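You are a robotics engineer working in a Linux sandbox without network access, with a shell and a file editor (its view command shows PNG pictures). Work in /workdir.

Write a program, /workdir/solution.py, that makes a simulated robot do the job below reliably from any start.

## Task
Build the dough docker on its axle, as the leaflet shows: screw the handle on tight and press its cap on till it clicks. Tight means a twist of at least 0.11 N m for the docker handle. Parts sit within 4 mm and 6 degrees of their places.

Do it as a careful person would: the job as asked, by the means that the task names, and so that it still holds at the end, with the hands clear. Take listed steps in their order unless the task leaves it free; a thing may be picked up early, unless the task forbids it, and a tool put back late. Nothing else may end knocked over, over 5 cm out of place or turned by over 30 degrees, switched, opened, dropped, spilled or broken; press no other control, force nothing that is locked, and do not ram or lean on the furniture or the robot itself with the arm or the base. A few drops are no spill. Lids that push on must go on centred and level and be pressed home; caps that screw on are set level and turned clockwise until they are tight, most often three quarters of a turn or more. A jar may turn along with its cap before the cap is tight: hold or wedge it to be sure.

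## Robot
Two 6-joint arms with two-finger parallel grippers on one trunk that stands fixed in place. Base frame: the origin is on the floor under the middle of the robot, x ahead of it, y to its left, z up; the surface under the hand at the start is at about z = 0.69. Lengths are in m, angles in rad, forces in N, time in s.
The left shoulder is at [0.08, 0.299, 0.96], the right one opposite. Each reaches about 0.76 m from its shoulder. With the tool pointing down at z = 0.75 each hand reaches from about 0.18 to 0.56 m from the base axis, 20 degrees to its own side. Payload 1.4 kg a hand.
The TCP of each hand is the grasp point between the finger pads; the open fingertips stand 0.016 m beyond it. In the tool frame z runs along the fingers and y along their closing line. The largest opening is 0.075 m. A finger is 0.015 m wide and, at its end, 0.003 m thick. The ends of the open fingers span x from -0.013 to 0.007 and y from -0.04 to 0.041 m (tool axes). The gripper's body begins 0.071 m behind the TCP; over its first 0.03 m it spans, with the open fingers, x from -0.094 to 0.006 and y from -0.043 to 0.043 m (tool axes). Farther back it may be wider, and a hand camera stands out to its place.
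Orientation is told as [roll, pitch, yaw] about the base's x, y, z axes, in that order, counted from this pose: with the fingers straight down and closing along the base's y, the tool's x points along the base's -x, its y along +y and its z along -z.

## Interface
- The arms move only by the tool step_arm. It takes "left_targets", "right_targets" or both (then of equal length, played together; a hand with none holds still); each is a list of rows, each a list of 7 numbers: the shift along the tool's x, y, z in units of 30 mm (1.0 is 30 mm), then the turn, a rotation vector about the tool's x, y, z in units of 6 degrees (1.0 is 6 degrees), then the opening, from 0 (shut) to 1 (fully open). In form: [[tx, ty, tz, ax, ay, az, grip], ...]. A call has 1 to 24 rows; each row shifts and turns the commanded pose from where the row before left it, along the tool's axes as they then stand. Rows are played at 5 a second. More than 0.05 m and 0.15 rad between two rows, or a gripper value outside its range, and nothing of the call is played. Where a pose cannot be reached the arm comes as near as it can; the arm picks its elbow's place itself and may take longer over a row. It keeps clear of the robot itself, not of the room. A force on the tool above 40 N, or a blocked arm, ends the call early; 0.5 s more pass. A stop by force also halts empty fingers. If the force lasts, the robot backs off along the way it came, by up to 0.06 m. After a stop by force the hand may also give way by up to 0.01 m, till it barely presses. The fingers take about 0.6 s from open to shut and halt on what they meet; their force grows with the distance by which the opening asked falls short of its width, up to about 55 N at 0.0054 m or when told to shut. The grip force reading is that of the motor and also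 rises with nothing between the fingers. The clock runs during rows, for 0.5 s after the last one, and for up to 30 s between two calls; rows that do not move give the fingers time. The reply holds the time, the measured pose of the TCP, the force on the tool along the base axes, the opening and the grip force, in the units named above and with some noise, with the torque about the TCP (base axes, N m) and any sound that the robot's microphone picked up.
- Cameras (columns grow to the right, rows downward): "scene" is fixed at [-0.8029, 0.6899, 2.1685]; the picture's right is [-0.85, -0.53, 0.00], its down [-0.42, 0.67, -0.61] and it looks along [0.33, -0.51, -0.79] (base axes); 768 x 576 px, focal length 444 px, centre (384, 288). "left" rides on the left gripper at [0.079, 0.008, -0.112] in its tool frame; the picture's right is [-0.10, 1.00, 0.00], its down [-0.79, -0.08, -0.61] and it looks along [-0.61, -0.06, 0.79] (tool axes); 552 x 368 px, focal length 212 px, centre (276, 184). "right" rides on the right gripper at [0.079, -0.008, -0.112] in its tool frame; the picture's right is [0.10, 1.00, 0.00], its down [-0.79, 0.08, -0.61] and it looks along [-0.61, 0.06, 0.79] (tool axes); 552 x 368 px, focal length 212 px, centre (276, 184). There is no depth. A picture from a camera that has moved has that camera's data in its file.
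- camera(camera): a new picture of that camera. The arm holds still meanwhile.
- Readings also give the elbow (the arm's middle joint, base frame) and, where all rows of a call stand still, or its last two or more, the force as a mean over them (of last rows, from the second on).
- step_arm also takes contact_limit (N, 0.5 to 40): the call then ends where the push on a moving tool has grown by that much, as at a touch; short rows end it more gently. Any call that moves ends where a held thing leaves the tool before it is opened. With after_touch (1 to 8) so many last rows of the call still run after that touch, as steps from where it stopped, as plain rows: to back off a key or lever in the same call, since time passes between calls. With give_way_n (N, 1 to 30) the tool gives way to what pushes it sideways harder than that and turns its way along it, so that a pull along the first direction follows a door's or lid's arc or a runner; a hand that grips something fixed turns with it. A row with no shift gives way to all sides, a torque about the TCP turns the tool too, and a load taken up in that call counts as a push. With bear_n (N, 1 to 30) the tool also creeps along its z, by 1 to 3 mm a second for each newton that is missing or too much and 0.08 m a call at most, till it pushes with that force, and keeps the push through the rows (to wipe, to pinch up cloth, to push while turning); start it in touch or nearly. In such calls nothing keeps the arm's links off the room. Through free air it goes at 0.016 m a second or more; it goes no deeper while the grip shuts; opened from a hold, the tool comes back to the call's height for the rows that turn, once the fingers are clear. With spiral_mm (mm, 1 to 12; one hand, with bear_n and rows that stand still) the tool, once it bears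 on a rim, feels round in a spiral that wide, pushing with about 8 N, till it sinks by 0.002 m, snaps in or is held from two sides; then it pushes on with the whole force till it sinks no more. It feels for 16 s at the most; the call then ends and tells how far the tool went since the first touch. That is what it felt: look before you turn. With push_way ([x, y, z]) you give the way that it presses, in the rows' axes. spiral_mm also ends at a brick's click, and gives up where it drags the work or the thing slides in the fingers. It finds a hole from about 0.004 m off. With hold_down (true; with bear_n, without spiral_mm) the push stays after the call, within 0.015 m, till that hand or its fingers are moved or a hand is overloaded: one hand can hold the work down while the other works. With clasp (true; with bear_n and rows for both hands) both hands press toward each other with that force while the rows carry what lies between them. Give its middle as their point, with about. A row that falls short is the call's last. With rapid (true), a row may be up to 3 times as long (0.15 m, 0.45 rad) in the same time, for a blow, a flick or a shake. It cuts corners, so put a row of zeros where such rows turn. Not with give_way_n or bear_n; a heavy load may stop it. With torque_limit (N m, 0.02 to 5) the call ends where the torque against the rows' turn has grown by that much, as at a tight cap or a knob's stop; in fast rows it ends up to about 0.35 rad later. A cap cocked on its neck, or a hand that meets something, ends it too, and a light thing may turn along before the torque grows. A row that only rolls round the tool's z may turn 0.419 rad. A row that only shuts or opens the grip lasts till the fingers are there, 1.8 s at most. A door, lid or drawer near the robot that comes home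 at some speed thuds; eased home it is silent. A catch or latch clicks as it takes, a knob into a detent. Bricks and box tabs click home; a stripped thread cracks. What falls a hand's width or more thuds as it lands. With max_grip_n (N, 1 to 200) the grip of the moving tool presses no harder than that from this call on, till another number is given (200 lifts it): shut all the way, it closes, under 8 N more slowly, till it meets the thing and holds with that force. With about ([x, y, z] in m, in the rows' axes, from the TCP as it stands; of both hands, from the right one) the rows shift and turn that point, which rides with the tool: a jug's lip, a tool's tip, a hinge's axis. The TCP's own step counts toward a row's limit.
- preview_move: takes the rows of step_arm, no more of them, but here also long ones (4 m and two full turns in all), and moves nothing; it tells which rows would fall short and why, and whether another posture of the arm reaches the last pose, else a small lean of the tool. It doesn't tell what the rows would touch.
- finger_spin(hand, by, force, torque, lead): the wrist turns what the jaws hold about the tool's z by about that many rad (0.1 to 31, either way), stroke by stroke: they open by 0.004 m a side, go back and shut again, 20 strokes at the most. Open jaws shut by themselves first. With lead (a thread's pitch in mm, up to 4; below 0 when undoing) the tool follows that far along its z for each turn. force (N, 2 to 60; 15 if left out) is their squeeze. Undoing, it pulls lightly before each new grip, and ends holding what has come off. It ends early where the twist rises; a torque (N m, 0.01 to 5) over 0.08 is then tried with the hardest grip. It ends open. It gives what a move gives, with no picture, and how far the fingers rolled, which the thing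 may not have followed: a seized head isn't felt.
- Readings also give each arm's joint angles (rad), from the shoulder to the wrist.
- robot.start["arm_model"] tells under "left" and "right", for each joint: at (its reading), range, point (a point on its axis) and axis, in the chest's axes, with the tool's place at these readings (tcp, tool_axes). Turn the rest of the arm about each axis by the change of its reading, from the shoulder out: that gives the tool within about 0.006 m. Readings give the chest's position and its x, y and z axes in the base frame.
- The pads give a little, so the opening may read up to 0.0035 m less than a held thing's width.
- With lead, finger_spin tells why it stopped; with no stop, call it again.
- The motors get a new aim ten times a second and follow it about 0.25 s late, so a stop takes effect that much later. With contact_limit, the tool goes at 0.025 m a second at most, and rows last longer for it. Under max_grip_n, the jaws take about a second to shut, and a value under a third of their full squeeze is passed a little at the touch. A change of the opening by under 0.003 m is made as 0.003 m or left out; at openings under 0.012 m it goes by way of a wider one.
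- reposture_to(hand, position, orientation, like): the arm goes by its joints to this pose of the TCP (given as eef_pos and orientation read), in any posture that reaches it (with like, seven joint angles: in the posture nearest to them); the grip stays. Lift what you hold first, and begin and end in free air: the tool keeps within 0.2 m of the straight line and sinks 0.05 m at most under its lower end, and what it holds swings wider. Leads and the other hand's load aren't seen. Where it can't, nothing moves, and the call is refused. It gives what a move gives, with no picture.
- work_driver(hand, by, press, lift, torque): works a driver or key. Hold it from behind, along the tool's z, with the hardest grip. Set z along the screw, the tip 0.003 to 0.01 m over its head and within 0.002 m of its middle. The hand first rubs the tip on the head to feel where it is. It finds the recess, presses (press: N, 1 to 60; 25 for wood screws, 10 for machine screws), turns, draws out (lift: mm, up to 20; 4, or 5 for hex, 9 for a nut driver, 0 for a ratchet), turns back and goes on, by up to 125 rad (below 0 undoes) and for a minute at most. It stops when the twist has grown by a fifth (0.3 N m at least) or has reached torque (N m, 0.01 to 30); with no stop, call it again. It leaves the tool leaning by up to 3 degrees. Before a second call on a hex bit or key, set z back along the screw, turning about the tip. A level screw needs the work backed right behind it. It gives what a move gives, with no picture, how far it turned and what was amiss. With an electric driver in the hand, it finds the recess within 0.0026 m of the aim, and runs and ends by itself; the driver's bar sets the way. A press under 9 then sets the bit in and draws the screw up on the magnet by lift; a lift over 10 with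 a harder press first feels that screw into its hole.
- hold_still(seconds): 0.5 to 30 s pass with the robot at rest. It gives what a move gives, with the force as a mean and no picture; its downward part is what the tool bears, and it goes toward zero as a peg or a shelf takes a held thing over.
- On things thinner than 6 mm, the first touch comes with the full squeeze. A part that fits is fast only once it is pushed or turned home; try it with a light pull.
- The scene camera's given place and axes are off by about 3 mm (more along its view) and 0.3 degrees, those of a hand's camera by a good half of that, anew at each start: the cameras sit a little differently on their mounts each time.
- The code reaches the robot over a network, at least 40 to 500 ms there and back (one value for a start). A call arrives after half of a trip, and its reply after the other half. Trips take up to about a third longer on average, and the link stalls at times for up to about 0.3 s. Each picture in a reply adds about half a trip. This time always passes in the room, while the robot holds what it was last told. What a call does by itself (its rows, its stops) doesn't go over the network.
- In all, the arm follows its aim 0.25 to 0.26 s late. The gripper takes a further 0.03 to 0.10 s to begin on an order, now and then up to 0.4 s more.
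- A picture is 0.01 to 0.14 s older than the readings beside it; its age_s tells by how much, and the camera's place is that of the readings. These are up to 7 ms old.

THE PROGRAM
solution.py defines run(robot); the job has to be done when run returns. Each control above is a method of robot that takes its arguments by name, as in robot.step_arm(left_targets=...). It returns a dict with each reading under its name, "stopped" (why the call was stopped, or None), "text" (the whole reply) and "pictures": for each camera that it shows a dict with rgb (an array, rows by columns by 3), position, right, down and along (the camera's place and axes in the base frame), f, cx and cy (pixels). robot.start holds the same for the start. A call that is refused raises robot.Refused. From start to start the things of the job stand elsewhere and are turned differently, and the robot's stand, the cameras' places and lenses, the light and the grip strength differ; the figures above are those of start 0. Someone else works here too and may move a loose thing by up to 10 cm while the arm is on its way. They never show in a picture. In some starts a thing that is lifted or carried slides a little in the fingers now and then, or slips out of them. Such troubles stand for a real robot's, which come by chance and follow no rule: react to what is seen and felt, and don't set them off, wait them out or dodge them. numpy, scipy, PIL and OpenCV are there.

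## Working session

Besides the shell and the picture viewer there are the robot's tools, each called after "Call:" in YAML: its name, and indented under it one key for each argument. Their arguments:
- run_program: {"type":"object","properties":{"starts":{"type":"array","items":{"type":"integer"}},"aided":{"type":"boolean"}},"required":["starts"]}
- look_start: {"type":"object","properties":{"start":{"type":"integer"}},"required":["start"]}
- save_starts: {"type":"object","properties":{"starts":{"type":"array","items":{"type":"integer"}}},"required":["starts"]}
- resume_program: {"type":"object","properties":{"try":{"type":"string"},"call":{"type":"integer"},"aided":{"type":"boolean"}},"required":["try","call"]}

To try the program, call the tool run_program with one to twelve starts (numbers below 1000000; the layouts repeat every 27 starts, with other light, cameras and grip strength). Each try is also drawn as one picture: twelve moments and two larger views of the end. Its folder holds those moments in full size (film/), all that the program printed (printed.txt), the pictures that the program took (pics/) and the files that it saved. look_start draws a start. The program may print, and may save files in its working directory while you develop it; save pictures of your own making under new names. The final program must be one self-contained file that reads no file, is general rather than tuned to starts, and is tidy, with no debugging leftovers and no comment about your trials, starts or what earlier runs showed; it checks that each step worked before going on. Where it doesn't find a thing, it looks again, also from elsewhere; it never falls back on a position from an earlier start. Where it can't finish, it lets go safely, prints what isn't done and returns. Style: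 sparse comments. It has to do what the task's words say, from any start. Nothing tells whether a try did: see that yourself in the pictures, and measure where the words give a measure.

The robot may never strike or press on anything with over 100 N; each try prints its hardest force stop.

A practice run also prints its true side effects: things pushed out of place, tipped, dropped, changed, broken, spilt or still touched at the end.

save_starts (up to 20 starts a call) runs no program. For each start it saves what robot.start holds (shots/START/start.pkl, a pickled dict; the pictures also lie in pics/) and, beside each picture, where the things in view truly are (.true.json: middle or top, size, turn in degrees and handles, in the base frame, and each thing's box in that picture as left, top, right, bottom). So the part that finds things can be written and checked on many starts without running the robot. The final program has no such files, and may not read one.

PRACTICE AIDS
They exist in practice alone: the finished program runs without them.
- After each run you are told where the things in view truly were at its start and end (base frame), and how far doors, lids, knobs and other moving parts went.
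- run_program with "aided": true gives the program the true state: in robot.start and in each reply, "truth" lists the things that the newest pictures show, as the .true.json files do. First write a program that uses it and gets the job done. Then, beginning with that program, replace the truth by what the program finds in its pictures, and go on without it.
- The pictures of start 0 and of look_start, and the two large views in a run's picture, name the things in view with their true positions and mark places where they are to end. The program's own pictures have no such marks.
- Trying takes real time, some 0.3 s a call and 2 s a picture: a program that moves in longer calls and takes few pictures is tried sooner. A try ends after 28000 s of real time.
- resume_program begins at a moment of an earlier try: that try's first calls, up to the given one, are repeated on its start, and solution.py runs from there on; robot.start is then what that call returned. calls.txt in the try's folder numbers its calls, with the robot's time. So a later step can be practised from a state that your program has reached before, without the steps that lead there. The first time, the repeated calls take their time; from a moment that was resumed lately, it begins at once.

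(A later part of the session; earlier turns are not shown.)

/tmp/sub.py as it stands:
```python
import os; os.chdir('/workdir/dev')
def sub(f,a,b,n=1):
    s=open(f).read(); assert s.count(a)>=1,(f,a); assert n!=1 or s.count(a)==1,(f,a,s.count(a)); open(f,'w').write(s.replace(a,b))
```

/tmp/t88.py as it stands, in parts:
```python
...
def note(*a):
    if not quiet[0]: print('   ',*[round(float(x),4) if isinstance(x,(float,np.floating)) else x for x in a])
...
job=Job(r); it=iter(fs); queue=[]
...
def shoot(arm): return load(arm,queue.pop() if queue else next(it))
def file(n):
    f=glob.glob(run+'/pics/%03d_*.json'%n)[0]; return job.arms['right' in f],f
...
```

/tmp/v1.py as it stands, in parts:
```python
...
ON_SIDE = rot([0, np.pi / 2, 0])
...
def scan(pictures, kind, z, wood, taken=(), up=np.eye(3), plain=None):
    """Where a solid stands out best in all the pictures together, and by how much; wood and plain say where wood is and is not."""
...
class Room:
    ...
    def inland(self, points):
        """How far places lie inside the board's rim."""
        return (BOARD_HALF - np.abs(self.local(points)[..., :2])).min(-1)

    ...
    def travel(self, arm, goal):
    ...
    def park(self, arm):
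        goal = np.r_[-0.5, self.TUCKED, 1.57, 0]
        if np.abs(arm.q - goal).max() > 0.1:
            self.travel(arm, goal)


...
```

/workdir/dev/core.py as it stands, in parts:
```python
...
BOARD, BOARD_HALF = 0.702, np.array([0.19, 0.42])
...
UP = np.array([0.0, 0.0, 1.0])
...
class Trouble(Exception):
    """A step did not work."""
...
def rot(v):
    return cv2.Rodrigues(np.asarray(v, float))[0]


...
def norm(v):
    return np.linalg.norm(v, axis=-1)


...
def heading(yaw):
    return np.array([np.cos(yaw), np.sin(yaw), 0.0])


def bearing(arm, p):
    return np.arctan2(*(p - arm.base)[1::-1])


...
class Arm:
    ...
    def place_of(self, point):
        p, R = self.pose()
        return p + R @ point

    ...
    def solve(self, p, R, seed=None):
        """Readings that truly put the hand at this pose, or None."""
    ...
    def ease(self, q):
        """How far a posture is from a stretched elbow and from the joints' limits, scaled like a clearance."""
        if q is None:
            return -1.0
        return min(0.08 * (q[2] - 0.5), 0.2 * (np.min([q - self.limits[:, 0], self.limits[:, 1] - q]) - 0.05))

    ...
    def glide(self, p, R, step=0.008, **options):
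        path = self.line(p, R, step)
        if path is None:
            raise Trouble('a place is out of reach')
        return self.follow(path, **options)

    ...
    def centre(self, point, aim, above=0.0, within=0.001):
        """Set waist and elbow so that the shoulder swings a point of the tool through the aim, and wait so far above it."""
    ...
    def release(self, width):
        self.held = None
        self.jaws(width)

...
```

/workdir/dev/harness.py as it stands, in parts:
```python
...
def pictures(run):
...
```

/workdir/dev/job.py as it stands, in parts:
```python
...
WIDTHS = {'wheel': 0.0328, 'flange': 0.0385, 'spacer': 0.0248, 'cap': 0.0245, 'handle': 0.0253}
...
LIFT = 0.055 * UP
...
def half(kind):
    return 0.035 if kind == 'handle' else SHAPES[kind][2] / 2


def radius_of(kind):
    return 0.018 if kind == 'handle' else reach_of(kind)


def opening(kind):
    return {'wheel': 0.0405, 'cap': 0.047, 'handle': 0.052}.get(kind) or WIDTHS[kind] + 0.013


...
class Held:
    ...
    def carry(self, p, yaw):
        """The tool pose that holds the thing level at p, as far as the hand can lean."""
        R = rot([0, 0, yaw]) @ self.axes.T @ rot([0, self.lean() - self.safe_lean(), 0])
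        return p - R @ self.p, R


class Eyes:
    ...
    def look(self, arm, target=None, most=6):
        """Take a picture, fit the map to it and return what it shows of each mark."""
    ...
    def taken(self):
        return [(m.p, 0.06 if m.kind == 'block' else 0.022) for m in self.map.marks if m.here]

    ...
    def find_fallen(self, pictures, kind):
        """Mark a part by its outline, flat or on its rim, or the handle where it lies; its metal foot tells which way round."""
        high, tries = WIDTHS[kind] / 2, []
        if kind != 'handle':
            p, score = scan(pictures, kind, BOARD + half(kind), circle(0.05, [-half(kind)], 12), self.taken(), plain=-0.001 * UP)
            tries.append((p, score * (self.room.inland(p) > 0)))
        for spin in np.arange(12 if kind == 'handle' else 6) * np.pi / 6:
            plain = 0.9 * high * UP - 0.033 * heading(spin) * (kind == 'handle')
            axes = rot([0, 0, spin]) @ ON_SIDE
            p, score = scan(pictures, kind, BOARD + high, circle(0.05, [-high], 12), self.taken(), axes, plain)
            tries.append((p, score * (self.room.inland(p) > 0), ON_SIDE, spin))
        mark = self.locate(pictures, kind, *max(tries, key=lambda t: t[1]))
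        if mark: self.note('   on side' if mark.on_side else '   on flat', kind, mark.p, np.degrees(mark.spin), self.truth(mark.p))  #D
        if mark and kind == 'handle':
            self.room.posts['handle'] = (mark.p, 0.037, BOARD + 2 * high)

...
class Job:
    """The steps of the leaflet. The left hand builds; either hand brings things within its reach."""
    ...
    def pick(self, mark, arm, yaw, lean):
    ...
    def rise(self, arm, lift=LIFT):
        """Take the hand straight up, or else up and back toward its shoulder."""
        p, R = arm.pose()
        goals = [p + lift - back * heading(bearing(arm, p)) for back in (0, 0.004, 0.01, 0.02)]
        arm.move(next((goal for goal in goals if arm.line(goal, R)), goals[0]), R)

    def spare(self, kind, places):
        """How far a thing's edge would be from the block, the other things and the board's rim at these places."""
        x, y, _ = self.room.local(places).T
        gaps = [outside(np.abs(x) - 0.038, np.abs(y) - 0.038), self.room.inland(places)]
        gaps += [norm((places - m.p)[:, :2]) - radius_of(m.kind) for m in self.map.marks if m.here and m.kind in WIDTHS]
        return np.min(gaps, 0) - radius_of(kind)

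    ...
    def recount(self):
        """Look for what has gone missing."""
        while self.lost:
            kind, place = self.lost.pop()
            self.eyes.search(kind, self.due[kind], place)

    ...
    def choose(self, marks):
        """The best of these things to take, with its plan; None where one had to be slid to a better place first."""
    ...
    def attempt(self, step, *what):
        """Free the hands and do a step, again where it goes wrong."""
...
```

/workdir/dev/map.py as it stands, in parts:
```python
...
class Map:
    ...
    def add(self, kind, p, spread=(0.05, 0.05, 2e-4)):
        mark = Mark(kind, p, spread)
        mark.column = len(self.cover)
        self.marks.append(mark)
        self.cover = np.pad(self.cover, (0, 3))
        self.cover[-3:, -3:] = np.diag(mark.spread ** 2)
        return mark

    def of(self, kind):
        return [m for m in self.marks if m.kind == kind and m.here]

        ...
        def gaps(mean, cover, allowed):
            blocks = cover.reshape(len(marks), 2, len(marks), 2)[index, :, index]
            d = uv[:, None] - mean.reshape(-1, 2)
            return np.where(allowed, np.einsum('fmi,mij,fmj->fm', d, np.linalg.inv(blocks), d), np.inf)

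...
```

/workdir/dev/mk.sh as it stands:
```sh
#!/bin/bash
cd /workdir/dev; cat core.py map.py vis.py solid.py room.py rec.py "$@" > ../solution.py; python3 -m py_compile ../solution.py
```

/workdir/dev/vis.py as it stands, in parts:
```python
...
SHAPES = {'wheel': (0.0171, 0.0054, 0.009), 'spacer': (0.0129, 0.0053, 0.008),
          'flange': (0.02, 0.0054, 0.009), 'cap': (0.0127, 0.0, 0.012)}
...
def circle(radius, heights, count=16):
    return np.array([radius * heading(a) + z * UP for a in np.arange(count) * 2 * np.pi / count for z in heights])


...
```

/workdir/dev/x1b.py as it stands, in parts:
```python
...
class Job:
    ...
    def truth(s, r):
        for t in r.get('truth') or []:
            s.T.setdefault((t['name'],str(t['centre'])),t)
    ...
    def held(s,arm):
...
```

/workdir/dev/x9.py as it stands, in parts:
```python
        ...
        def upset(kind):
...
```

```bash
cd /workdir/dev; PYTHONPATH=/tmp python3 - <<'EOF'
from sub import *
sub('job.py','''        high, tries = WIDTHS[kind] / 2, []
        if kind != 'handle':
            p, score = scan(pictures, kind, BOARD + half(kind), circle(0.05, [-half(kind)], 12), self.taken(), plain=-0.001 * UP)
            tries.append((p, score * (self.room.inland(p) > 0)))
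        for spin in np.arange(12 if kind == 'handle' else 6) * np.pi / 6:
            plain = 0.9 * high * UP - 0.033 * heading(spin) * (kind == 'handle')
            axes = rot([0, 0, spin]) @ ON_SIDE
            p, score = scan(pictures, kind, BOARD + high, circle(0.05, [-high], 12), self.taken(), axes, plain)
            tries.append((p, score * (self.room.inland(p) > 0), ON_SIDE, spin))
''','''        radius, tries = WIDTHS[kind] / 2, []
        poses = [(radius, ON_SIDE, spin, 0.9 * radius * UP - 0.033 * heading(spin) * (kind == 'handle'))
                 for spin in np.arange(12 if kind == 'handle' else 6) * np.pi / 6]
        if kind != 'handle':
            poses.append((half(kind), np.eye(3), 0.0, np.array([0.009, 0, half(kind)])))
        for high, up, spin, plain in poses:
            p, score = scan(pictures, kind, BOARD + high, circle(0.05, [-high], 12), self.taken(), rot([0, 0, spin]) @ up, plain)
            tries.append((p, score * (self.room.inland(p) > 0), up, spin))
''')
sub('job.py',"self.room.posts['handle'] = (mark.p, 0.037, BOARD + 2 * high)","self.room.posts['handle'] = (mark.p, 0.037, BOARD + 2 * radius)")
EOF
cat > /tmp/e4.py <<'EOF'
e=job.eyes; P=np.array([0.344,-0.023,0.706])
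for m in job.map.of('spacer'): m.here=False
for ids in ((236,238),(623,625),(710,712),(874,876)):
    pics=[]
    for n in ids:
        arm,f=file(n); arm.width=0.0; queue.append(f); print(n); e.look(arm,most=40); pics.append(job.map.pictures[-1])
        for m in job.map.of('spacer'): m.here=norm(m.p-P)>0.03
    e.find_fallen(pics,'spacer')
    for m in job.map.of('spacer'): m.here=norm(m.p-P)>0.03
    e.find_fallen(pics,'spacer' if 0 else 'flange'); e.find_fallen(pics,'cap')
EOF
python3 /tmp/t88.py 049_start2029 2029 /tmp/e4.py | grep -v solid | cut -c1-200
cat > x12.py <<'EOF'


_fit = Job.fit
def _inject(job, kind, dice):
    eyes = job.eyes
    plan = None
    while not plan:
        job.recount()
        plan = job.choose(job.map.of(kind))
    job.pick(*plan)
    arm = plan[1]; held = arm.held
    others = [m for m in job.map.marks if m.here and m.kind in SHAPES]
    for _ in range(4000):
        other = others[dice.integers(len(others))]
        mode = dice.choice(['touch', 'lean'])
        body = lambda k: 0.0225 if k == 'wheel' else radius_of(k)
        d = body(kind) + body(other.kind) + (0.002 if mode == 'touch' else -dice.uniform(0.004, 0.008))
        yaw = bearing(arm, other.p) + dice.uniform(-0.5, 0.5)
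        p = np.r_[other.p[:2], BOARD + half(kind) + 0.014] + d * heading(yaw) * dice.choice([-1, 1])
        other.here = False; spare = job.spare(kind, p[None])[0]; other.here = True
        if spare < 0.025 or norm((p - arm.base)[:2]) > 0.52: continue
        qs = [arm.solve(*held.carry(p + k * LIFT, yaw)) for k in (0, 1)]
        if all(arm.ease(q) > 0.012 and job.room.gaps(arm, q, but=['arm'])[0].min() > 0.015 for q in qs): break
    else:
        raise Trouble('no spot')
    job.room.park(job.arms[arm is job.left])
    job.room.travel(arm, arm.solve(*held.carry(p + LIFT, yaw)))
    eyes.look(arm)
    arm.glide(*held.carry(p + 0.006 * UP, yaw), step=0.006)
    arm.centre(held.p, p, 0.001)
    at = arm.place_of(held.p)
    arm.release(opening(kind)); job.rise(arm); arm.shoot()
    job.note('TROUBLE INJECT', kind, mode, other.kind, at, job.truth(at - 0.012 * UP), 'apart', norm((at - other.p)[:2]))
    arm.upset.add(kind); job.lost.append((kind, at))
    job.spot, job.old = at, list(job.map.marks)
_choose = Job.choose
def _near(self, marks):
    new = [m for m in marks if m not in getattr(self, 'old', ())]
    return _choose(self, new or marks)
Job.choose = _near
def _short(self, kind, place, check):
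    dice = self.__dict__.setdefault('dice', np.random.default_rng(int(1e6 * abs(self.eyes.tip.p[0]))))
    if len(self.todo) <= 12:
        self.old = ()
        with suppress(Trouble): self.attempt(_inject, self, 'cap', dice)
        self.attempt(self.fetch, 'cap')
        self.note('TROUBLE FETCHED cap', self.truth(self.left.place_of(self.left.held.p)))
        raise Trouble('enough')
    self.old = ()
    with suppress(Trouble): self.attempt(_inject, self, kind, dice)
    _fit(self, kind, place, check)
    self.note('TROUBLE DONE', kind)
Job.fit = _short
EOF
./mk.sh job.py x12.py
```

```text
236
    look right 2 1 0.7593
238
    look right 4 3 0.6774
    locate spacer [ 0.342 -0.027  0.706] 0.2304 [(0.1, 0.001, -0.001), (0.1, 0.001, -0.002)]
       on flat spacer [ 0.3428 -0.0282  0.706 ] -32.6041 
    locate flange [ 0.348  -0.033   0.7212] 0.1254 [(0.38, -0.001, -0.001), (0.41, -0.004, -0.003)]
       on side flange [ 0.3461 -0.035   0.7212] 79.7913 
    locate cap [0.351  0.24   0.7142] 0.0655 [(0.49, 0.002, 0.002)]
623
    look left 1 1 0.6201
625
    look left 0 0 
    locate spacer [ 0.339  -0.006   0.7144] 0.0517 [(0.43, -0.001, -0.013), (0.39, 0.001, -0.011)]
       on side spacer [ 0.3386 -0.0177  0.7144] 95.8342 
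    locate flange [ 0.36   -0.135   0.7212] 0.0661 [(0.46, -0.003, 0.008)]
    locate cap [ 0.267  -0.375   0.7142] 0.057 [(0.44, 0.002, 0.002)]
710
    look right 2 2 0.9629
712
    look right 2 2 0.1905
    locate spacer [0.519  0.072  0.7144] 0.0534 [(0.45, 0.004, 0.001)]
    locate flange [ 0.354  -0.15    0.7212] 0.054 [(0.48, 0.004, 0.0)]
    locate cap [0.531  0.081  0.7142] 0.0665 [(0.41, 0.009, 0.006)]
874
    look right 3 2 1.4054
876
    look right 2 2 0.5986
    locate spacer [0.549  0.069  0.7144] 0.0529 [(0.39, 0.004, 0.001)]
    locate flange [ 0.357  -0.141   0.7212] 0.0525 [(0.44, 0.002, -0.001)]
    locate cap [0.555  0.072  0.7142] 0.0532 [(0.4, -0.002, -0.002)]
```

```bash
cd /workdir/dev; ls; cat mk.sh mkfinal.sh sum.sh; wc -l *.py; diff job.py job_v12.py; diff vis.py vis_v12.py; diff core.py core_v12.py
```

```text
core.py
core_v12.py
core_v2.py
core_v3.py
core_v5.py
core_v6.py
core_v7.py
core_v9.py
crops.py
e1.py
e2.py
e3.py
e4.py
final_v10.py
final_v12.py
final_v9.py
harness.py
job.py
job_v1.py
job_v10.py
job_v11.py
job_v12.py
job_v2.py
job_v3.py
job_v4.py
job_v5.py
job_v6.py
job_v7.py
job_v8.py
job_v9.py
lib0.py
map.py
map_v10.py
map_v7.py
mk.sh
mkfinal.sh
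mont.py
pics.py
rec.py
replay.py
room.py
room_v3.py
solid.py
solid_v7.py
sum.sh
vis.py
vis0.py
vis1.py
vis_v12.py
vis_v3.py
vis_v9.py
x1.py
x10.py
x11.py
x12.py
x1b.py
x2.py
x3.py
x4.py
x5.py
x6.py
x7.py
x8.py
x9.py
#!/bin/bash
cd /workdir/dev; cat core.py map.py vis.py solid.py room.py rec.py "$@" > ../solution.py; python3 -m py_compile ../solution.py
#!/bin/bash
cd /workdir/dev; cat core.py map.py vis.py solid.py room.py job.py | grep -v '#D$' > ../solution.py; python3 -m py_compile ../solution.py
#!/bin/bash
for d in /workdir/runs/$1_start*; do echo "== $(basename $d) $(tail -1 $d/notes.txt | cut -c1-150)"; grep -h "TROUBLE\|DROPPED\|Error\|tipped\|slid \|STOP.*force\|crack\|thud" $d/notes.txt | sed 's/  */ /g' | cut -c1-${2:-130} | head -${3:-12}; done
    405 core.py
    404 core_v12.py
    345 core_v2.py
    369 core_v3.py
    382 core_v5.py
    388 core_v6.py
    400 core_v7.py
    401 core_v9.py
     17 crops.py
     21 e1.py
     28 e2.py
     43 e3.py
     29 e4.py
   2068 final_v10.py
   2089 final_v12.py
   2064 final_v9.py
     47 harness.py
   1020 job.py
    603 job_v1.py
   1001 job_v10.py
   1012 job_v11.py
   1017 job_v12.py
    661 job_v2.py
    672 job_v3.py
    754 job_v4.py
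    812 job_v5.py
    901 job_v6.py
    914 job_v7.py
    964 job_v8.py
    998 job_v9.py
     68 lib0.py
    231 map.py
    226 map_v10.py
    220 map_v7.py
     17 mont.py
     15 pics.py
     30 rec.py
     34 replay.py
    144 room.py
    124 room_v3.py
    118 solid.py
    117 solid_v7.py
    253 vis.py
     95 vis0.py
    201 vis1.py
    242 vis_v12.py
    240 vis_v3.py
    242 vis_v9.py
    132 x1.py
     16 x10.py
     15 x11.py
     53 x12.py
    117 x1b.py
     25 x2.py
     95 x3.py
     40 x4.py
     28 x5.py
     31 x6.py
     25 x7.py
     28 x8.py
     57 x9.py
  24108 total
123,124c123
<         known = [m for m in self.map.marks if self.tip and m.here and m.kind in SHAPES and m is not target]
<         parts, aimed = find_parts(picture, known, most, target.p if target else None), None
---
>         parts, aimed = find_parts(picture, most, target.p if target else None), None
126c125
<             find = refit(picture, Find(picture, target.kind, target.p, target.up, reach=0.009), known)
---
>             find = Find(picture, target.kind, target.p, target.up, reach=0.009)
263,272c262,269
<     def find_fallen(self, pictures, kind):
<         """Mark a part by its outline, flat or on its rim, or the handle where it lies; its metal foot tells which way round."""
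<         radius, tries = WIDTHS[kind] / 2, []
<         poses = [(radius, ON_SIDE, spin, 0.9 * radius * UP - 0.033 * heading(spin) * (kind == 'handle'))
<                  for spin in np.arange(12 if kind == 'handle' else 6) * np.pi / 6]
<         if kind != 'handle':
<             poses.append((half(kind), np.eye(3), 0.0, np.array([0.009, 0, half(kind)])))
<         for high, up, spin, plain in poses:
<             p, score = scan(pictures, kind, BOARD + high, circle(0.05, [-high], 12), self.taken(), rot([0, 0, spin]) @ up, plain)
<             tries.append((p, score * (self.room.inland(p) > 0), up, spin))
---
>     def find_on_side(self, pictures, kind):
>         """Mark a part that stands on its rim, or the handle where it lies; its metal foot tells which way round."""
>         high, tries = WIDTHS[kind] / 2, []
>         for spin in np.arange(12 if kind == 'handle' else 6) * np.pi / 6:
>             plain = 0.9 * high * UP - 0.033 * heading(spin) * (kind == 'handle')
>             axes = rot([0, 0, spin]) @ ON_SIDE
>             p, score = scan(pictures, kind, BOARD + high, circle(0.05, [-high], 12), self.taken(), axes, plain)
>             tries.append((p, score * (self.room.inland(p) > 0), ON_SIDE, spin))
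274c271
<         if mark: self.note('   on side' if mark.on_side else '   on flat', kind, mark.p, np.degrees(mark.spin), self.truth(mark.p))  #D
---
>         if mark: self.note('   on side', kind, mark.p, np.degrees(mark.spin), self.truth(mark.p))  #D
276c273
<             self.room.posts['handle'] = (mark.p, 0.037, BOARD + 2 * radius)
---
>             self.room.posts['handle'] = (mark.p, 0.037, BOARD + 2 * high)
336c333
<                 self.find_fallen(pictures, kind)
---
>                 self.find_on_side(pictures, kind)
233,244c233
< def refit(picture, find, known):
<     """A poor fit once more, with the known parts close beside it masked."""
<     beside = [m for m in known if 0.02 < norm((m.p - find.p)[:2]) < reach_of(find.kind) + reach_of(m.kind) + 0.012]
<     if find.misfit < 0.6 or not beside:
<         return find
<     view = copy(picture)
<     for mark in beside:
<         view.hide(mark.p + circle(reach_of(mark.kind) + 0.003, (-0.0075, 0.0075)))
<     return min(find, Find(view, find.kind, find.p, find.up), key=lambda f: f.misfit)
< 
< 
< def find_parts(picture, known, most, near=None):
---
> def find_parts(picture, most=40, near=None):
250c239
<         best = refit(picture, min(tries, key=lambda f: f.misfit), known)
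---
>         best = min(tries, key=lambda f: f.misfit)
5d4
< from copy import copy
```

```bash
cd /workdir/dev; cat x12.py; cat /tmp/e4.py; cat /tmp/t88.py
```

```text
_fit = Job.fit
def _inject(job, kind, dice):
    eyes = job.eyes
    plan = None
    while not plan:
        job.recount()
        plan = job.choose(job.map.of(kind))
    job.pick(*plan)
    arm = plan[1]; held = arm.held
    others = [m for m in job.map.marks if m.here and m.kind in SHAPES]
    for _ in range(4000):
        other = others[dice.integers(len(others))]
        mode = dice.choice(['touch', 'lean'])
        body = lambda k: 0.0225 if k == 'wheel' else radius_of(k)
        d = body(kind) + body(other.kind) + (0.002 if mode == 'touch' else -dice.uniform(0.004, 0.008))
        yaw = bearing(arm, other.p) + dice.uniform(-0.5, 0.5)
        p = np.r_[other.p[:2], BOARD + half(kind) + 0.014] + d * heading(yaw) * dice.choice([-1, 1])
        other.here = False; spare = job.spare(kind, p[None])[0]; other.here = True
        if spare < 0.025 or norm((p - arm.base)[:2]) > 0.52: continue
        qs = [arm.solve(*held.carry(p + k * LIFT, yaw)) for k in (0, 1)]
        if all(arm.ease(q) > 0.012 and job.room.gaps(arm, q, but=['arm'])[0].min() > 0.015 for q in qs): break
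    else:
        raise Trouble('no spot')
    job.room.park(job.arms[arm is job.left])
    job.room.travel(arm, arm.solve(*held.carry(p + LIFT, yaw)))
    eyes.look(arm)
    arm.glide(*held.carry(p + 0.006 * UP, yaw), step=0.006)
    arm.centre(held.p, p, 0.001)
    at = arm.place_of(held.p)
    arm.release(opening(kind)); job.rise(arm); arm.shoot()
    job.note('TROUBLE INJECT', kind, mode, other.kind, at, job.truth(at - 0.012 * UP), 'apart', norm((at - other.p)[:2]))
    arm.upset.add(kind); job.lost.append((kind, at))
    job.spot, job.old = at, list(job.map.marks)
_choose = Job.choose
def _near(self, marks):
    new = [m for m in marks if m not in getattr(self, 'old', ())]
    return _choose(self, new or marks)
Job.choose = _near
def _short(self, kind, place, check):
    dice = self.__dict__.setdefault('dice', np.random.default_rng(int(1e6 * abs(self.eyes.tip.p[0]))))
    if len(self.todo) <= 12:
        self.old = ()
        with suppress(Trouble): self.attempt(_inject, self, 'cap', dice)
        self.attempt(self.fetch, 'cap')
        self.note('TROUBLE FETCHED cap', self.truth(self.left.place_of(self.left.held.p)))
        raise Trouble('enough')
    self.old = ()
    with suppress(Trouble): self.attempt(_inject, self, kind, dice)
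    _fit(self, kind, place, check)
    self.note('TROUBLE DONE', kind)
Job.fit = _short
e=job.eyes; P=np.array([0.344,-0.023,0.706])
for m in job.map.of('spacer'): m.here=False
for ids in ((236,238),(623,625),(710,712),(874,876)):
    pics=[]
    for n in ids:
        arm,f=file(n); arm.width=0.0; queue.append(f); print(n); e.look(arm,most=40); pics.append(job.map.pictures[-1])
        for m in job.map.of('spacer'): m.here=norm(m.p-P)>0.03
    e.find_fallen(pics,'spacer')
    for m in job.map.of('spacer'): m.here=norm(m.p-P)>0.03
    e.find_fallen(pics,'spacer' if 0 else 'flange'); e.find_fallen(pics,'cap')
"""t88.py RUN START extra.py: survey of a final-build run offline with the present sources, then the extra."""
import sys,glob,json,pickle,numpy as np,cv2,os
np.set_printoptions(precision=4,suppress=True,linewidth=200)
run=glob.glob('/workdir/runs/'+sys.argv[1])[0]
start=pickle.load(open('/workdir/shots/%s/start.pkl'%sys.argv[2],'rb'))
os.chdir('/tmp')
src=''.join(open('/workdir/dev/'+f).read() for f in ('core.py','map.py','vis.py','solid.py','room.py','job.py'))
G={'__name__':'s'}; exec(src,G); globals().update({k:v for k,v in G.items() if not k.startswith('__') and k!='run'})
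fs=sorted(glob.glob(run+'/pics/*.json'),key=lambda f:int(f.split('/')[-1].split('_')[0]))[3:]
class R: pass
r=R(); r.start=start; r.Refused=Exception
quiet=[True]
def note(*a):
    if not quiet[0]: print('   ',*[round(float(x),4) if isinstance(x,(float,np.floating)) else x for x in a])
r.note=note; r.truth_near=lambda p:''
job=Job(r); it=iter(fs); queue=[]
def load(arm,f):
    j=json.load(open(f)); assert arm.side in f
    shot={k:np.array(v) if isinstance(v,list) else v for k,v in j.items()}; shot['rgb']=cv2.imread(f[:-4]+'png')[...,::-1]
    Rr=camera_axes(shot)@arm.eye_axes.T; p=shot['position']-Rr@arm.eye
    out=p-arm.base
    q,_=arm.invert(p,Rr,np.array([np.arctan2(out[1],out[0])*arm.axes[0,2],0.7,1.4,0.8,1.57,0]),arm.chain,0.0)
    arm.play=np.clip(arm.play+(q-arm.q)/0.003,-1,1); arm.q=q
    return Picture(shot,arm,q)
def shoot(arm): return load(arm,queue.pop() if queue else next(it))
def file(n):
    f=glob.glob(run+'/pics/%03d_*.json'%n)[0]; return job.arms['right' in f],f
Arm.shoot=shoot; Room.travel=lambda *a,**k:None; Room.park=lambda *a,**k:None
job.eyes.survey(); quiet[0]=False
exec(open(sys.argv[3]).read())
```

```bash
cd /workdir/dev; sed -n 1,400p job.py
```

```text
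STACK = ['flange'] + ['wheel', 'spacer'] * 6 + ['wheel', 'flange']
# Opening that the fingers read round each thing, and where it lies between them.
WIDTHS = {'wheel': 0.0328, 'flange': 0.0385, 'spacer': 0.0248, 'cap': 0.0245, 'handle': 0.0253}
PINCH, CLASP = np.array([0.0005, 0, 0.0135]), np.array([-0.004, 0, 0.0])
PERIODS = {'wheel': PIN_PITCH, 'handle': np.pi / 2, 'mounted': np.pi / 2}
# The worst fit of an outline that counts; the tip's would slide down the rod.
MISFITS = {'handle': 0.5, 'mounted': 0.5, 'wheel': 0.5, 'tip': 0.32}
SEATED, CROWN = TIP - 0.007, SHOULDER + 0.07
FINGERTIPS, TWIST = np.array([0.003, 0, 0.017]), 0.18
# How far off the axis a thing rests on its rim.
RIMS = {'flange': 0.011, 'handle': 0.0075, 'cap': 0.0045}
LIFT = 0.055 * UP
ROOMY, SNUG, TIGHT, BARELY = 0.016, 0.011, 0.007, 0.003


def half(kind):
    return 0.035 if kind == 'handle' else SHAPES[kind][2] / 2


def radius_of(kind):
    return 0.018 if kind == 'handle' else reach_of(kind)


def opening(kind):
    return {'wheel': 0.0405, 'cap': 0.047, 'handle': 0.052}.get(kind) or WIDTHS[kind] + 0.013


def grip_point(kind, on_side=False):
    return CLASP if kind == 'handle' and not on_side else PINCH


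def snap(kind, yaw, spin):
    """The nearest yaw at which the fingers meet a wheel between its pins, or the handle on its flats."""
    if kind not in PERIODS:
        return yaw
    return yaw + wrap(spin + (kind == 'wheel') * PIN_PITCH / 2 - yaw, PERIODS[kind])


def hook(mark, way):
    """Where the shut fingertips go, from a thing's middle, to move it this way: behind it, or at its bore's back edge."""
    way, normal = way / norm(way), mark.up[:, 2]
    if mark.on_side:
        return -0.022 * way + 0.45 * radius_of(mark.kind) * UP
    if mark.kind == 'cap':
        return -0.026 * way - 0.001 * UP
    return half(mark.kind) * normal - (0.002 if normal[2] > 0.99 else 0.004) * (way - normal * (way @ normal))


class Held:
    """A thing in the fingers: its middle and axes in the tool's frame, with its x along the hand's heading."""

    def __init__(self, kind, p, axes):
        self.kind, self.p, self.axes, self.first, self.upturned = kind, p, axes, None, False

    def balls(self):
        ends = (-0.02, 0.02) if self.kind == 'handle' else (0.0,)
        return np.array([[*(self.p + z * self.axes[:, 2]), radius_of(self.kind)] for z in ends])

    def hull(self):
        return self.p + circle(radius_of(self.kind) + 0.003, (-half(self.kind) - 0.002, half(self.kind) + 0.002)) @ self.axes.T

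    def lean(self):
        return np.arctan2(-self.axes[0, 2], -self.axes[2, 2])

    def safe_lean(self):
        return np.clip(self.lean(), *((-0.8, 0.85) if self.kind == 'handle' else (-0.65, 0.72)))

    def carry(self, p, yaw):
        """The tool pose that holds the thing level at p, as far as the hand can lean."""
        R = rot([0, 0, yaw]) @ self.axes.T @ rot([0, self.lean() - self.safe_lean(), 0])
        return p - R @ self.p, R


class Eyes:
    """Finds the things and keeps the map of them up to date."""

    # Each view: bearing, reach and height of the hand, then its turn and lean.
    SURVEY = [(-0.85, 0.3, 1.0, -0.2, 0.2), (-0.8, 0.4, 1.0, 0.5, 0.45), (-0.4, 0.33, 0.99, -0.6, 0.35),
              (-0.45, 0.36, 0.99, 0.4, 0.4), (-0.3, 0.25, 0.98, -0.3, 0.05), (0.1, 0.36, 0.99, 0.4, 0.4), (0.35, 0.27, 1.0, 0, 0.15)]

    def __init__(self, arms, room):
        self.arms, self.room, self.map = arms, room, Map(arms)
        self.tip, self.top, self.last = None, COLLAR, None

    def axis(self, z):
        return np.r_[self.tip.p[:2], z]

    def tumbled(self, kind):
        return any(kind in arm.upset for arm in self.arms)

    def solid(self, picture, mark, turning=False):
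        shown = picture.shows(mark.p) and norm(mark.p - picture.p) < 0.5
        for reach in (0.008, 0.025)[:shown * (1 if mark.hits else 2)]:
            find = Outline(picture, mark.kind, mark.p, mark.up, reach, mark.spin, turning)
            self.note('   solid', mark.kind, find.misfit, find.uv - picture.pixels(mark.p))  #D
            if find.misfit < MISFITS.get(mark.kind, 0.42):
                return [find]
        return []

    def look(self, arm, target=None, most=6):
        """Take a picture, fit the map to it and return what it shows of each mark."""
        picture = arm.shoot()
        finds, block = [], self.room.block
        if arm.held:
            self.inspect(arm, picture)
            picture.hide(picture.tcp + arm.held.hull() @ picture.tool.T)
        if self.tip:
            finds += self.solid(picture, self.tip, self.tip is target)
            if self.tip.kind == 'mounted':
                picture.hide(self.axis(0) + circle(0.02, (SHOULDER, CROWN + 0.012)))
            if self.top > COLLAR:
                picture.hide(self.axis(0) + circle(PIN_RADIUS + 0.003, (COLLAR - 0.002, self.top + 0.002)))
            finds += self.solid(picture, block)
            picture.hide(self.axis(0) + circle(0.008, (BLOCK, TIP + 0.002)))
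            picture.hide(block.p + square(0.039, 0.001, (0.001, -0.043)) @ rot([0, 0, block.spin]).T)
        for mark in self.map.marks:
            if mark.here and (mark.kind == 'handle' or mark.on_side):
                finds += self.solid(picture, mark, mark is target)
                if mark.kind in SHAPES:
                    picture.hide(mark.p + circle(radius_of(mark.kind), (-0.015, 0.015)))
        known = [m for m in self.map.marks if self.tip and m.here and m.kind in SHAPES and m is not target]
        parts, aimed = find_parts(picture, known, most, target.p if target else None), None
        if target and target.kind in SHAPES and not target.on_side:
            find = refit(picture, Find(picture, target.kind, target.p, target.up, reach=0.009), known)
            rivals = [f for f in parts if norm(f.p - find.p) < 0.02]
            self.note('   target', find.misfit, find.misfit < 5 and (find.plausible(0.88), find.uv - picture.pixels(target.p)))  #D
            exact = find.misfit < 0.62 and norm(find.p - target.p) < 0.002
            if exact or find.plausible(0.88 if rivals else 1.0, expected=not rivals):
                parts, aimed = [find] + [f for f in parts if f not in rivals], find
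        finds += [f for f in parts if self.tip or f.misfit < 0.64]
        pairs, shown = self.map.match(picture, finds), {}
        for i, find in enumerate(finds):
            if i not in pairs and find is aimed and find.misfit < 0.7:
                shown[target], target.spin = find, find.spin
                self.note('   unmatched target')  #D
            elif i not in pairs and find in parts and find.misfit < 0.64 and not self.stray(find):
                pairs[i] = self.map.add(find.kind, find.p)
                self.note('   new', find.kind, find.p, find.misfit)  #D
        for i, mark in pairs.items():
            shown[mark] = finds[i]
            self.map.record(picture, mark, finds[i])
        before = arm.pose()  #D
        self.map.keep(picture)
        if self.tip and norm(arm.pose()[0] - before[0]) > 0.004: self.note('JUMP', (arm.pose()[0] - before[0]) * 1e3, turn_of(arm.pose()[1] @ before[1].T), [m.kind for m, _, _ in picture.seen], picture.error)  #D
        for old in self.map.pictures[:-3] if self.tip else ():
            old.forget()
        self.note('look', arm.side, len(finds), len(pairs), picture.error.std() if pairs else '')  #D
        return shown

    def stray(self, find):
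        """Whether a find is more likely a dark patch beyond the board."""
        return bool(self.tip) and self.room.inland(find.p) < (0.015 if find.kind == 'cap' else -0.005)

    def inspect(self, arm, picture):
        """Measure how the thing lies in the fingers now."""
        held, p, R = arm.held, picture.tcp, picture.tool
        if held.upturned or held.kind == 'cap' and norm(p + R @ held.p - self.axis(CROWN)) < 0.025:
            return
        if held.kind == 'handle':
            start, axes = held.first or (held.p, held.axes)
            for reach in (0.02, 0.035):
                find = Outline(picture, 'handle', p + R @ start, R @ axes, reach, hinge=R[:, 1])
                if find.misfit < 0.48:
                    break
        else:
            start, axes = p + R @ held.p, R @ held.axes
            finds = [Find(picture, held.kind, start, axes, reach, PIN_PITCH / 2) for reach in (0.0, 0.004)]
            # A wide search may take the part's lower edge for its upper one, so a long shift counts against a fit.
            for find in finds:
                find.misfit += 10 * abs((find.p - start) @ axes[:, 0])
            find = min(finds, key=lambda f: f.misfit)
        self.note('   held', find.misfit, ((find.p - p) @ R - held.p) @ held.axes * 1e3, turn_of(held.axes.T @ R.T @ find.up)[1], find.spin, 'w', arm.width, self.truth(find.p))  #D
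        if find.misfit > 0.93 or held.kind != 'handle' and abs((find.p - p) @ R[:, 1]) > 0.0045:
            return
        held.p, held.axes = (find.p - p) @ R, R.T @ find.up
        if held.kind == 'wheel':
            held.axes = held.axes @ rot([0, 0, wrap(find.spin - PIN_PITCH / 2, PIN_PITCH)])
        held.first = held.first or (held.p, held.axes)
        if held.kind in STACK and find.misfit < 0.85:
            # A held part lies midway between the fingers, which tells where they are before the camera.
            held.p[1] /= 2
            arm.middle += held.p[1]
            self.note('   middle', arm.side, arm.middle * 1e3)  #D
            picture.place()

    def stacked(self, arm, kind):
        """Whether this part now lies on top of the stack."""
        picture, top = arm.shoot(), self.top + 2 * half(kind)
        if 'spacer' in (kind, self.last):
            face, side = circle(0.009, [0], 24), circle(0.0125, [-0.003], 24)
            centre, rings = (self.axis(top), [face, side]) if kind == 'spacer' else (self.axis(self.top), [face])
            blue = max(np.mean(picture.warmth_at(centre + r[r @ (picture.p - self.axis(top)) > 0]) < BLUE) for r in rings)
            self.note('stacked', kind, blue, self.truth(self.axis(top - half(kind))))  #D
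            return (blue > 0.4) == (kind == 'spacer')
        picture.hide(self.axis(0) + circle(0.0055, (top, TIP)))
        find = Find(picture, kind, self.axis(top - half(kind)), reach=0.003)
        self.note('stacked', kind, find.misfit, (find.p - self.tip.p)[:2] * 1e3, self.truth(self.axis(top - half(kind))))  #D
        return find.misfit < (0.88 if self.last == 'wheel' else 0.78) and norm((find.p - self.tip.p)[:2]) < 0.005

    def mounted(self, arm, bottom):
        """Whether the handle stands on the axle; from now on it marks the axis."""
        old = self.tip
        self.tip = self.map.add('mounted', self.axis(bottom + 0.035), (0.003, 0.003, 0.001))
        old.here = False
        if self.tip in self.look(arm, self.tip):
            self.room.posts['axle'] = (self.tip.p, 0.018, CROWN + 0.005)
            return True
        self.tip.here, self.tip, old.here = False, old, True
        return False

    def survey(self):
        first = len(self.map.pictures)
        skew = np.random.default_rng(first).uniform(-0.25, 0.25) if first else 0.0
        for arm in self.arms:
            self.room.travel(arm, np.r_[arm.q[0], Room.TUCKED, 1.57, 0])
            self.room.park(arm)
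        for arm, side in zip(self.arms, (1, -1)):
            for way, out, z, turn, lean in self.SURVEY:
                q = arm.solve(np.r_[(arm.base + out * heading(side * way + skew))[:2], z], tool(side * (way + turn), lean))
                if q is not None:
                    self.room.travel(arm, q)
                    self.look(arm, most=40)
            self.room.park(arm)
        self.map.adjust(2)
        pictures = self.map.pictures[first:]
        block = self.locate(pictures, 'block', *scan(pictures, 'rod', BLOCK, circle(0.03, [0], 6)))
        if not block:
            raise Trouble('the axle was not found')
        self.room.block, self.tip = block, self.map.add('tip', np.r_[block.p[:2], TIP])
        self.tip.over = block
        self.map.adjust()
        self.room.posts['axle'] = (self.tip.p, 0.012, TIP)
        for mark in filter(self.stray, self.map.marks):
            mark.here = False
        self.find_handle(pictures)

    def locate(self, pictures, kind, p, score, up=np.eye(3), spin=0.0):
        """A new mark for a solid, if the pictures agree on it."""
        finds = [(picture, Outline(picture, kind, p, up, 0.008, spin, True))
                 for picture in pictures if score > 0.05 and picture.shows(p) and norm(p - picture.p) < 0.55]
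        self.note('locate', kind, p, score, [(round(float(f.misfit), 2), *map(float, (f.p - p)[:2].round(3))) for _, f in finds])  #D
        finds = [(picture, f) for picture, f in finds if f.misfit < (0.5 if kind == 'handle' and up is not ON_SIDE else 0.43)]
        if len(finds) < 2:
            return None
        mark = self.map.add(kind, p)
        for picture, find in finds:
            self.map.record(picture, mark, find)
        mark.up, mark.spin = up, spin + np.angle(sum(np.exp(4j * (f.spin - spin)) for _, f in finds)) / 4
        self.map.adjust(3)
        return mark

    def taken(self):
        return [(m.p, 0.06 if m.kind == 'block' else 0.022) for m in self.map.marks if m.here]

    def find_handle(self, pictures):
        best = scan(pictures, 'handle', BOARD + 0.035, np.outer([-0.025, 0, 0.02], UP), self.taken())
        mark = self.locate(pictures, 'handle', *best)
        if mark:
            self.room.posts['handle'] = (mark.p, 0.018, BOARD + 0.07)

    def find_fallen(self, pictures, kind):
        """Mark a part by its outline, flat or on its rim, or the handle where it lies; its metal foot tells which way round."""
        radius, tries = WIDTHS[kind] / 2, []
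        poses = [(radius, ON_SIDE, spin, 0.9 * radius * UP - 0.033 * heading(spin) * (kind == 'handle'))
                 for spin in np.arange(12 if kind == 'handle' else 6) * np.pi / 6]
        if kind != 'handle':
            poses.append((half(kind), np.eye(3), 0.0, np.array([0.009, 0, half(kind)])))
        for high, up, spin, plain in poses:
            p, score = scan(pictures, kind, BOARD + high, circle(0.05, [-high], 12), self.taken(), rot([0, 0, spin]) @ up, plain)
            tries.append((p, score * (self.room.inland(p) > 0), up, spin))
        mark = self.locate(pictures, kind, *max(tries, key=lambda t: t[1]))
        if mark: self.note('   on side' if mark.on_side else '   on flat', kind, mark.p, np.degrees(mark.spin), self.truth(mark.p))  #D
        if mark and kind == 'handle':
            self.room.posts['handle'] = (mark.p, 0.037, BOARD + 2 * radius)

    def hollow(self, p):
        """Whether the last picture shows the recess of a cap that lies at p."""
        picture = self.map.pictures[-1]
        inner, outer = [np.median(picture.colour_at(p + circle(radius, [half('cap')]))) + 3 for radius in (0.003, 0.0102)]
        self.note('   hollow', inner, outer, self.truth(p))  #D
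        return inner < 0.77 * outer

    def find_tipped(self, picture):
        """Mark a wheel that hangs over the board's rim, if the picture shows one."""
        block, best = self.room.block, (0.64, None)
        for k in range(4):
            out, along = heading(block.spin + k * np.pi / 2), heading(block.spin + (k + 1) * np.pi / 2)
            (depth, length), up = np.roll(BOARD_HALF, k), rot(0.43 * along)
            for p in np.r_[block.p[:2], BOARD + 0.001] + (depth + 0.01) * out + np.outer(np.arange(-length, length, 0.024), along):
                distance = norm(picture.p - p)
                facing = (picture.p - p) @ up[:, 2] > 0.1 * distance
                if picture.shows(p) and distance < 0.36 and facing and self.room.fixed(p[None]) > 0.025:
                    find = Find(picture, 'wheel', p, up, reach=0.013)
                    if find.plausible(0.82) and abs(find.p[2] - p[2]) < 0.008 and all(
                            norm(m.p - find.p) > 0.03 for m in self.map.marks if m.here):
                        cost = find.misfit - 0.3 * np.log(find.colour.sum() / find.ground.sum())
                        best = min(best, (cost, find), key=lambda b: b[0])
        if best[1]:
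            self.note('   tipped', best[0], best[1].p, self.truth(best[1].p))  #D
            p = np.r_[best[1].p[:2], np.clip(best[1].p[2] + 0.001, BOARD - 0.005, BOARD + 0.003)]
            self.map.add('wheel', p, (0.006, 0.006, 0.002)).up = best[1].up

    def view(self, arm, p, turn=0.0):
        """Look at a place from near by, if this arm can."""
        for distance, lean, aside in itertools.product((0.25, 0.35), (0.15, 0.3, 0.45, 0.6), (turn, turn + 0.5, turn - 0.5)):
            yaw = bearing(arm, p) + aside
            R = tool(yaw, lean)
            q = arm.solve(p - distance * tool(yaw, lean + 0.3)[:, 2] - R @ arm.eye, R)
            if arm.ease(q) > ROOMY and q[0] < 1.1 and self.room.clearance(arm, q, but=['arm']) > 0.025:
                self.room.park(self.arms[arm is self.arms[0]])
                self.room.travel(arm, q)
                self.look(arm, most=40)
                return True
        return False

    def search(self, kind, count, near, thorough=False):
        """Look round, beginning near this place, until the map holds so many of a kind; False if it never does."""
        block, first = self.room.block, len(self.map.pictures)
        places = [np.r_[block.p[:2], BOARD] + rot([0, 0, block.spin]) @ [x, y, 0]
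                  for x in (-0.1, 0.13) for y in (-0.35, -0.14, 0.14, 0.35)]
        places = [np.r_[near[:2], BOARD]] + sorted(places, key=lambda p: norm(p - near))
        for p, turn in [*itertools.product(places, (0.4, -0.4)), *itertools.product(places, (1.1, -1.1) * thorough)]:
            if len(self.map.of(kind)) >= count:
                break
            self.note('search', kind, p)  #D
            if not any(self.view(arm, p, turn) for arm in sorted(self.arms, key=lambda a: norm(p - a.base))):
                continue
            pictures = self.map.pictures[first:][-3:]
            if kind == 'handle':
                self.find_handle(pictures)
            if kind == 'wheel' and len(self.map.of(kind)) < count:
                self.find_tipped(pictures[-1])
            elif len(self.map.of(kind)) < count and (thorough or self.tumbled(kind)):
                self.find_fallen(pictures, kind)
        return len(self.map.of(kind)) >= count

    def forget(self, mark):
        mark.here = False
        self.room.posts.pop(mark.kind, None)


class Job:
    """The steps of the leaflet. The left hand builds; either hand brings things within its reach."""

    def __init__(self, robot):
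        self.left, self.right = self.arms = [Arm(robot, 'left'), Arm(robot, 'right')]
        self.room = Room(self.arms)
        self.eyes = Eyes(self.arms, self.room)
        self.map, self.staged, self.lost = self.eyes.map, None, []
        self.misses, self.shortfall, self.turned, self.clicks = [], 0.07, 0.0, 0
        self.todo = [f'thread a {kind}' for kind in STACK] + ['set the handle on', 'tighten it', 'press the cap on']
        self.due = Counter(['handle', 'cap'] + STACK)
        self.note = self.eyes.note = robot.note  #D
        self.eyes.truth = self.truth = robot.truth_near  #D

    def trace(self, arm, what):  #D
        self.note(what, ' '.join(arm.trace)); arm.trace = []  #D
  #D
    def leeway(self, arm, mark, R, tips=None):
        """How much room the open hand has round a thing, or the shut hand with its tips so far from it, and straight up."""
        kind, shut = mark.kind, tips is not None
        p, width = (mark.p + tips - R @ FINGERTIPS, 0.001) if shut else (mark.p - R @ grip_point(kind, mark.on_side), opening(kind))
        low = arm.solve(p, R)
        high = None if low is None else arm.solve(p + LIFT, R, low)
        if high is None:
            return -1.0
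        but = ['arm', 'handle'] if kind == 'handle' else ['arm']
        (gap, heights), (upper, _) = [self.room.gaps(arm, q, width, but) for q in (low, high)]
        balls = hand_balls(width)
        gap, centres = np.minimum(gap, upper), p + balls[:, :3] @ R.T
        for other in self.map.marks:
            if other.here and other is not mark and other.kind in SHAPES:
                apart = outside(norm(centres[:, :2] - other.p[:2]) - reach_of(other.kind), centres[:, 2] - BOARD - 0.012)
                gap[:len(balls)] = np.minimum(gap[:len(balls)], apart - balls[:, 3] + 0.004)
        gap[:6] += 0.008
        top = mark.p + half(kind) * UP
        sight = self.room.fixed(top + np.outer(np.linspace(0.3, 1, 14) ** 2, p + R @ arm.eye + 0.02 * shut * UP - top), ['handle'])
        sweep = arm.sweep(low)
        gap = min(gap.min(), heights[6:len(balls)].min() + 0.008, sight.min() + 0.007, arm.ease(low), arm.ease(high),
                  max(0.027 - 0.012 * abs(sweep[1]), 0.012), 0.022)
        if kind == 'wheel' and not shut:
            gap = min(gap, max(0.0645 - 0.05 * norm(sweep[:2]), 0.008))
        misses = sum(a is arm and norm(at - mark.p) < 0.02 and norm(turn_of(axes.T @ R)) < 0.3 for a, at, axes in self.misses)
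        return gap * 0.7 ** misses if gap > 0 else gap

    def stance(self, arm, mark, lean):
        """The most room for taking a thing at this lean, and the yaw that gives it."""
        best, ahead = (-1.0, None), bearing(arm, mark.p)
        if norm((mark.p - arm.base)[:2]) < 0.55 + 0.15 * lean:
            yaws = [round(snap(mark.kind, ahead + 0.16 * k, mark.spin), 4) for k in sorted(range(-12, 13), key=abs)]
            for yaw in dict.fromkeys(yaws):
                if not mark.on_side or np.cos(yaw - mark.spin) * np.sign(lean) < -0.9:
                    best = max(best, (self.leeway(arm, mark, tool(yaw, lean)), yaw), key=lambda b: b[0])
                if best[0] > 0.02:
                    break
        return best

    def grips(self, mark):
```

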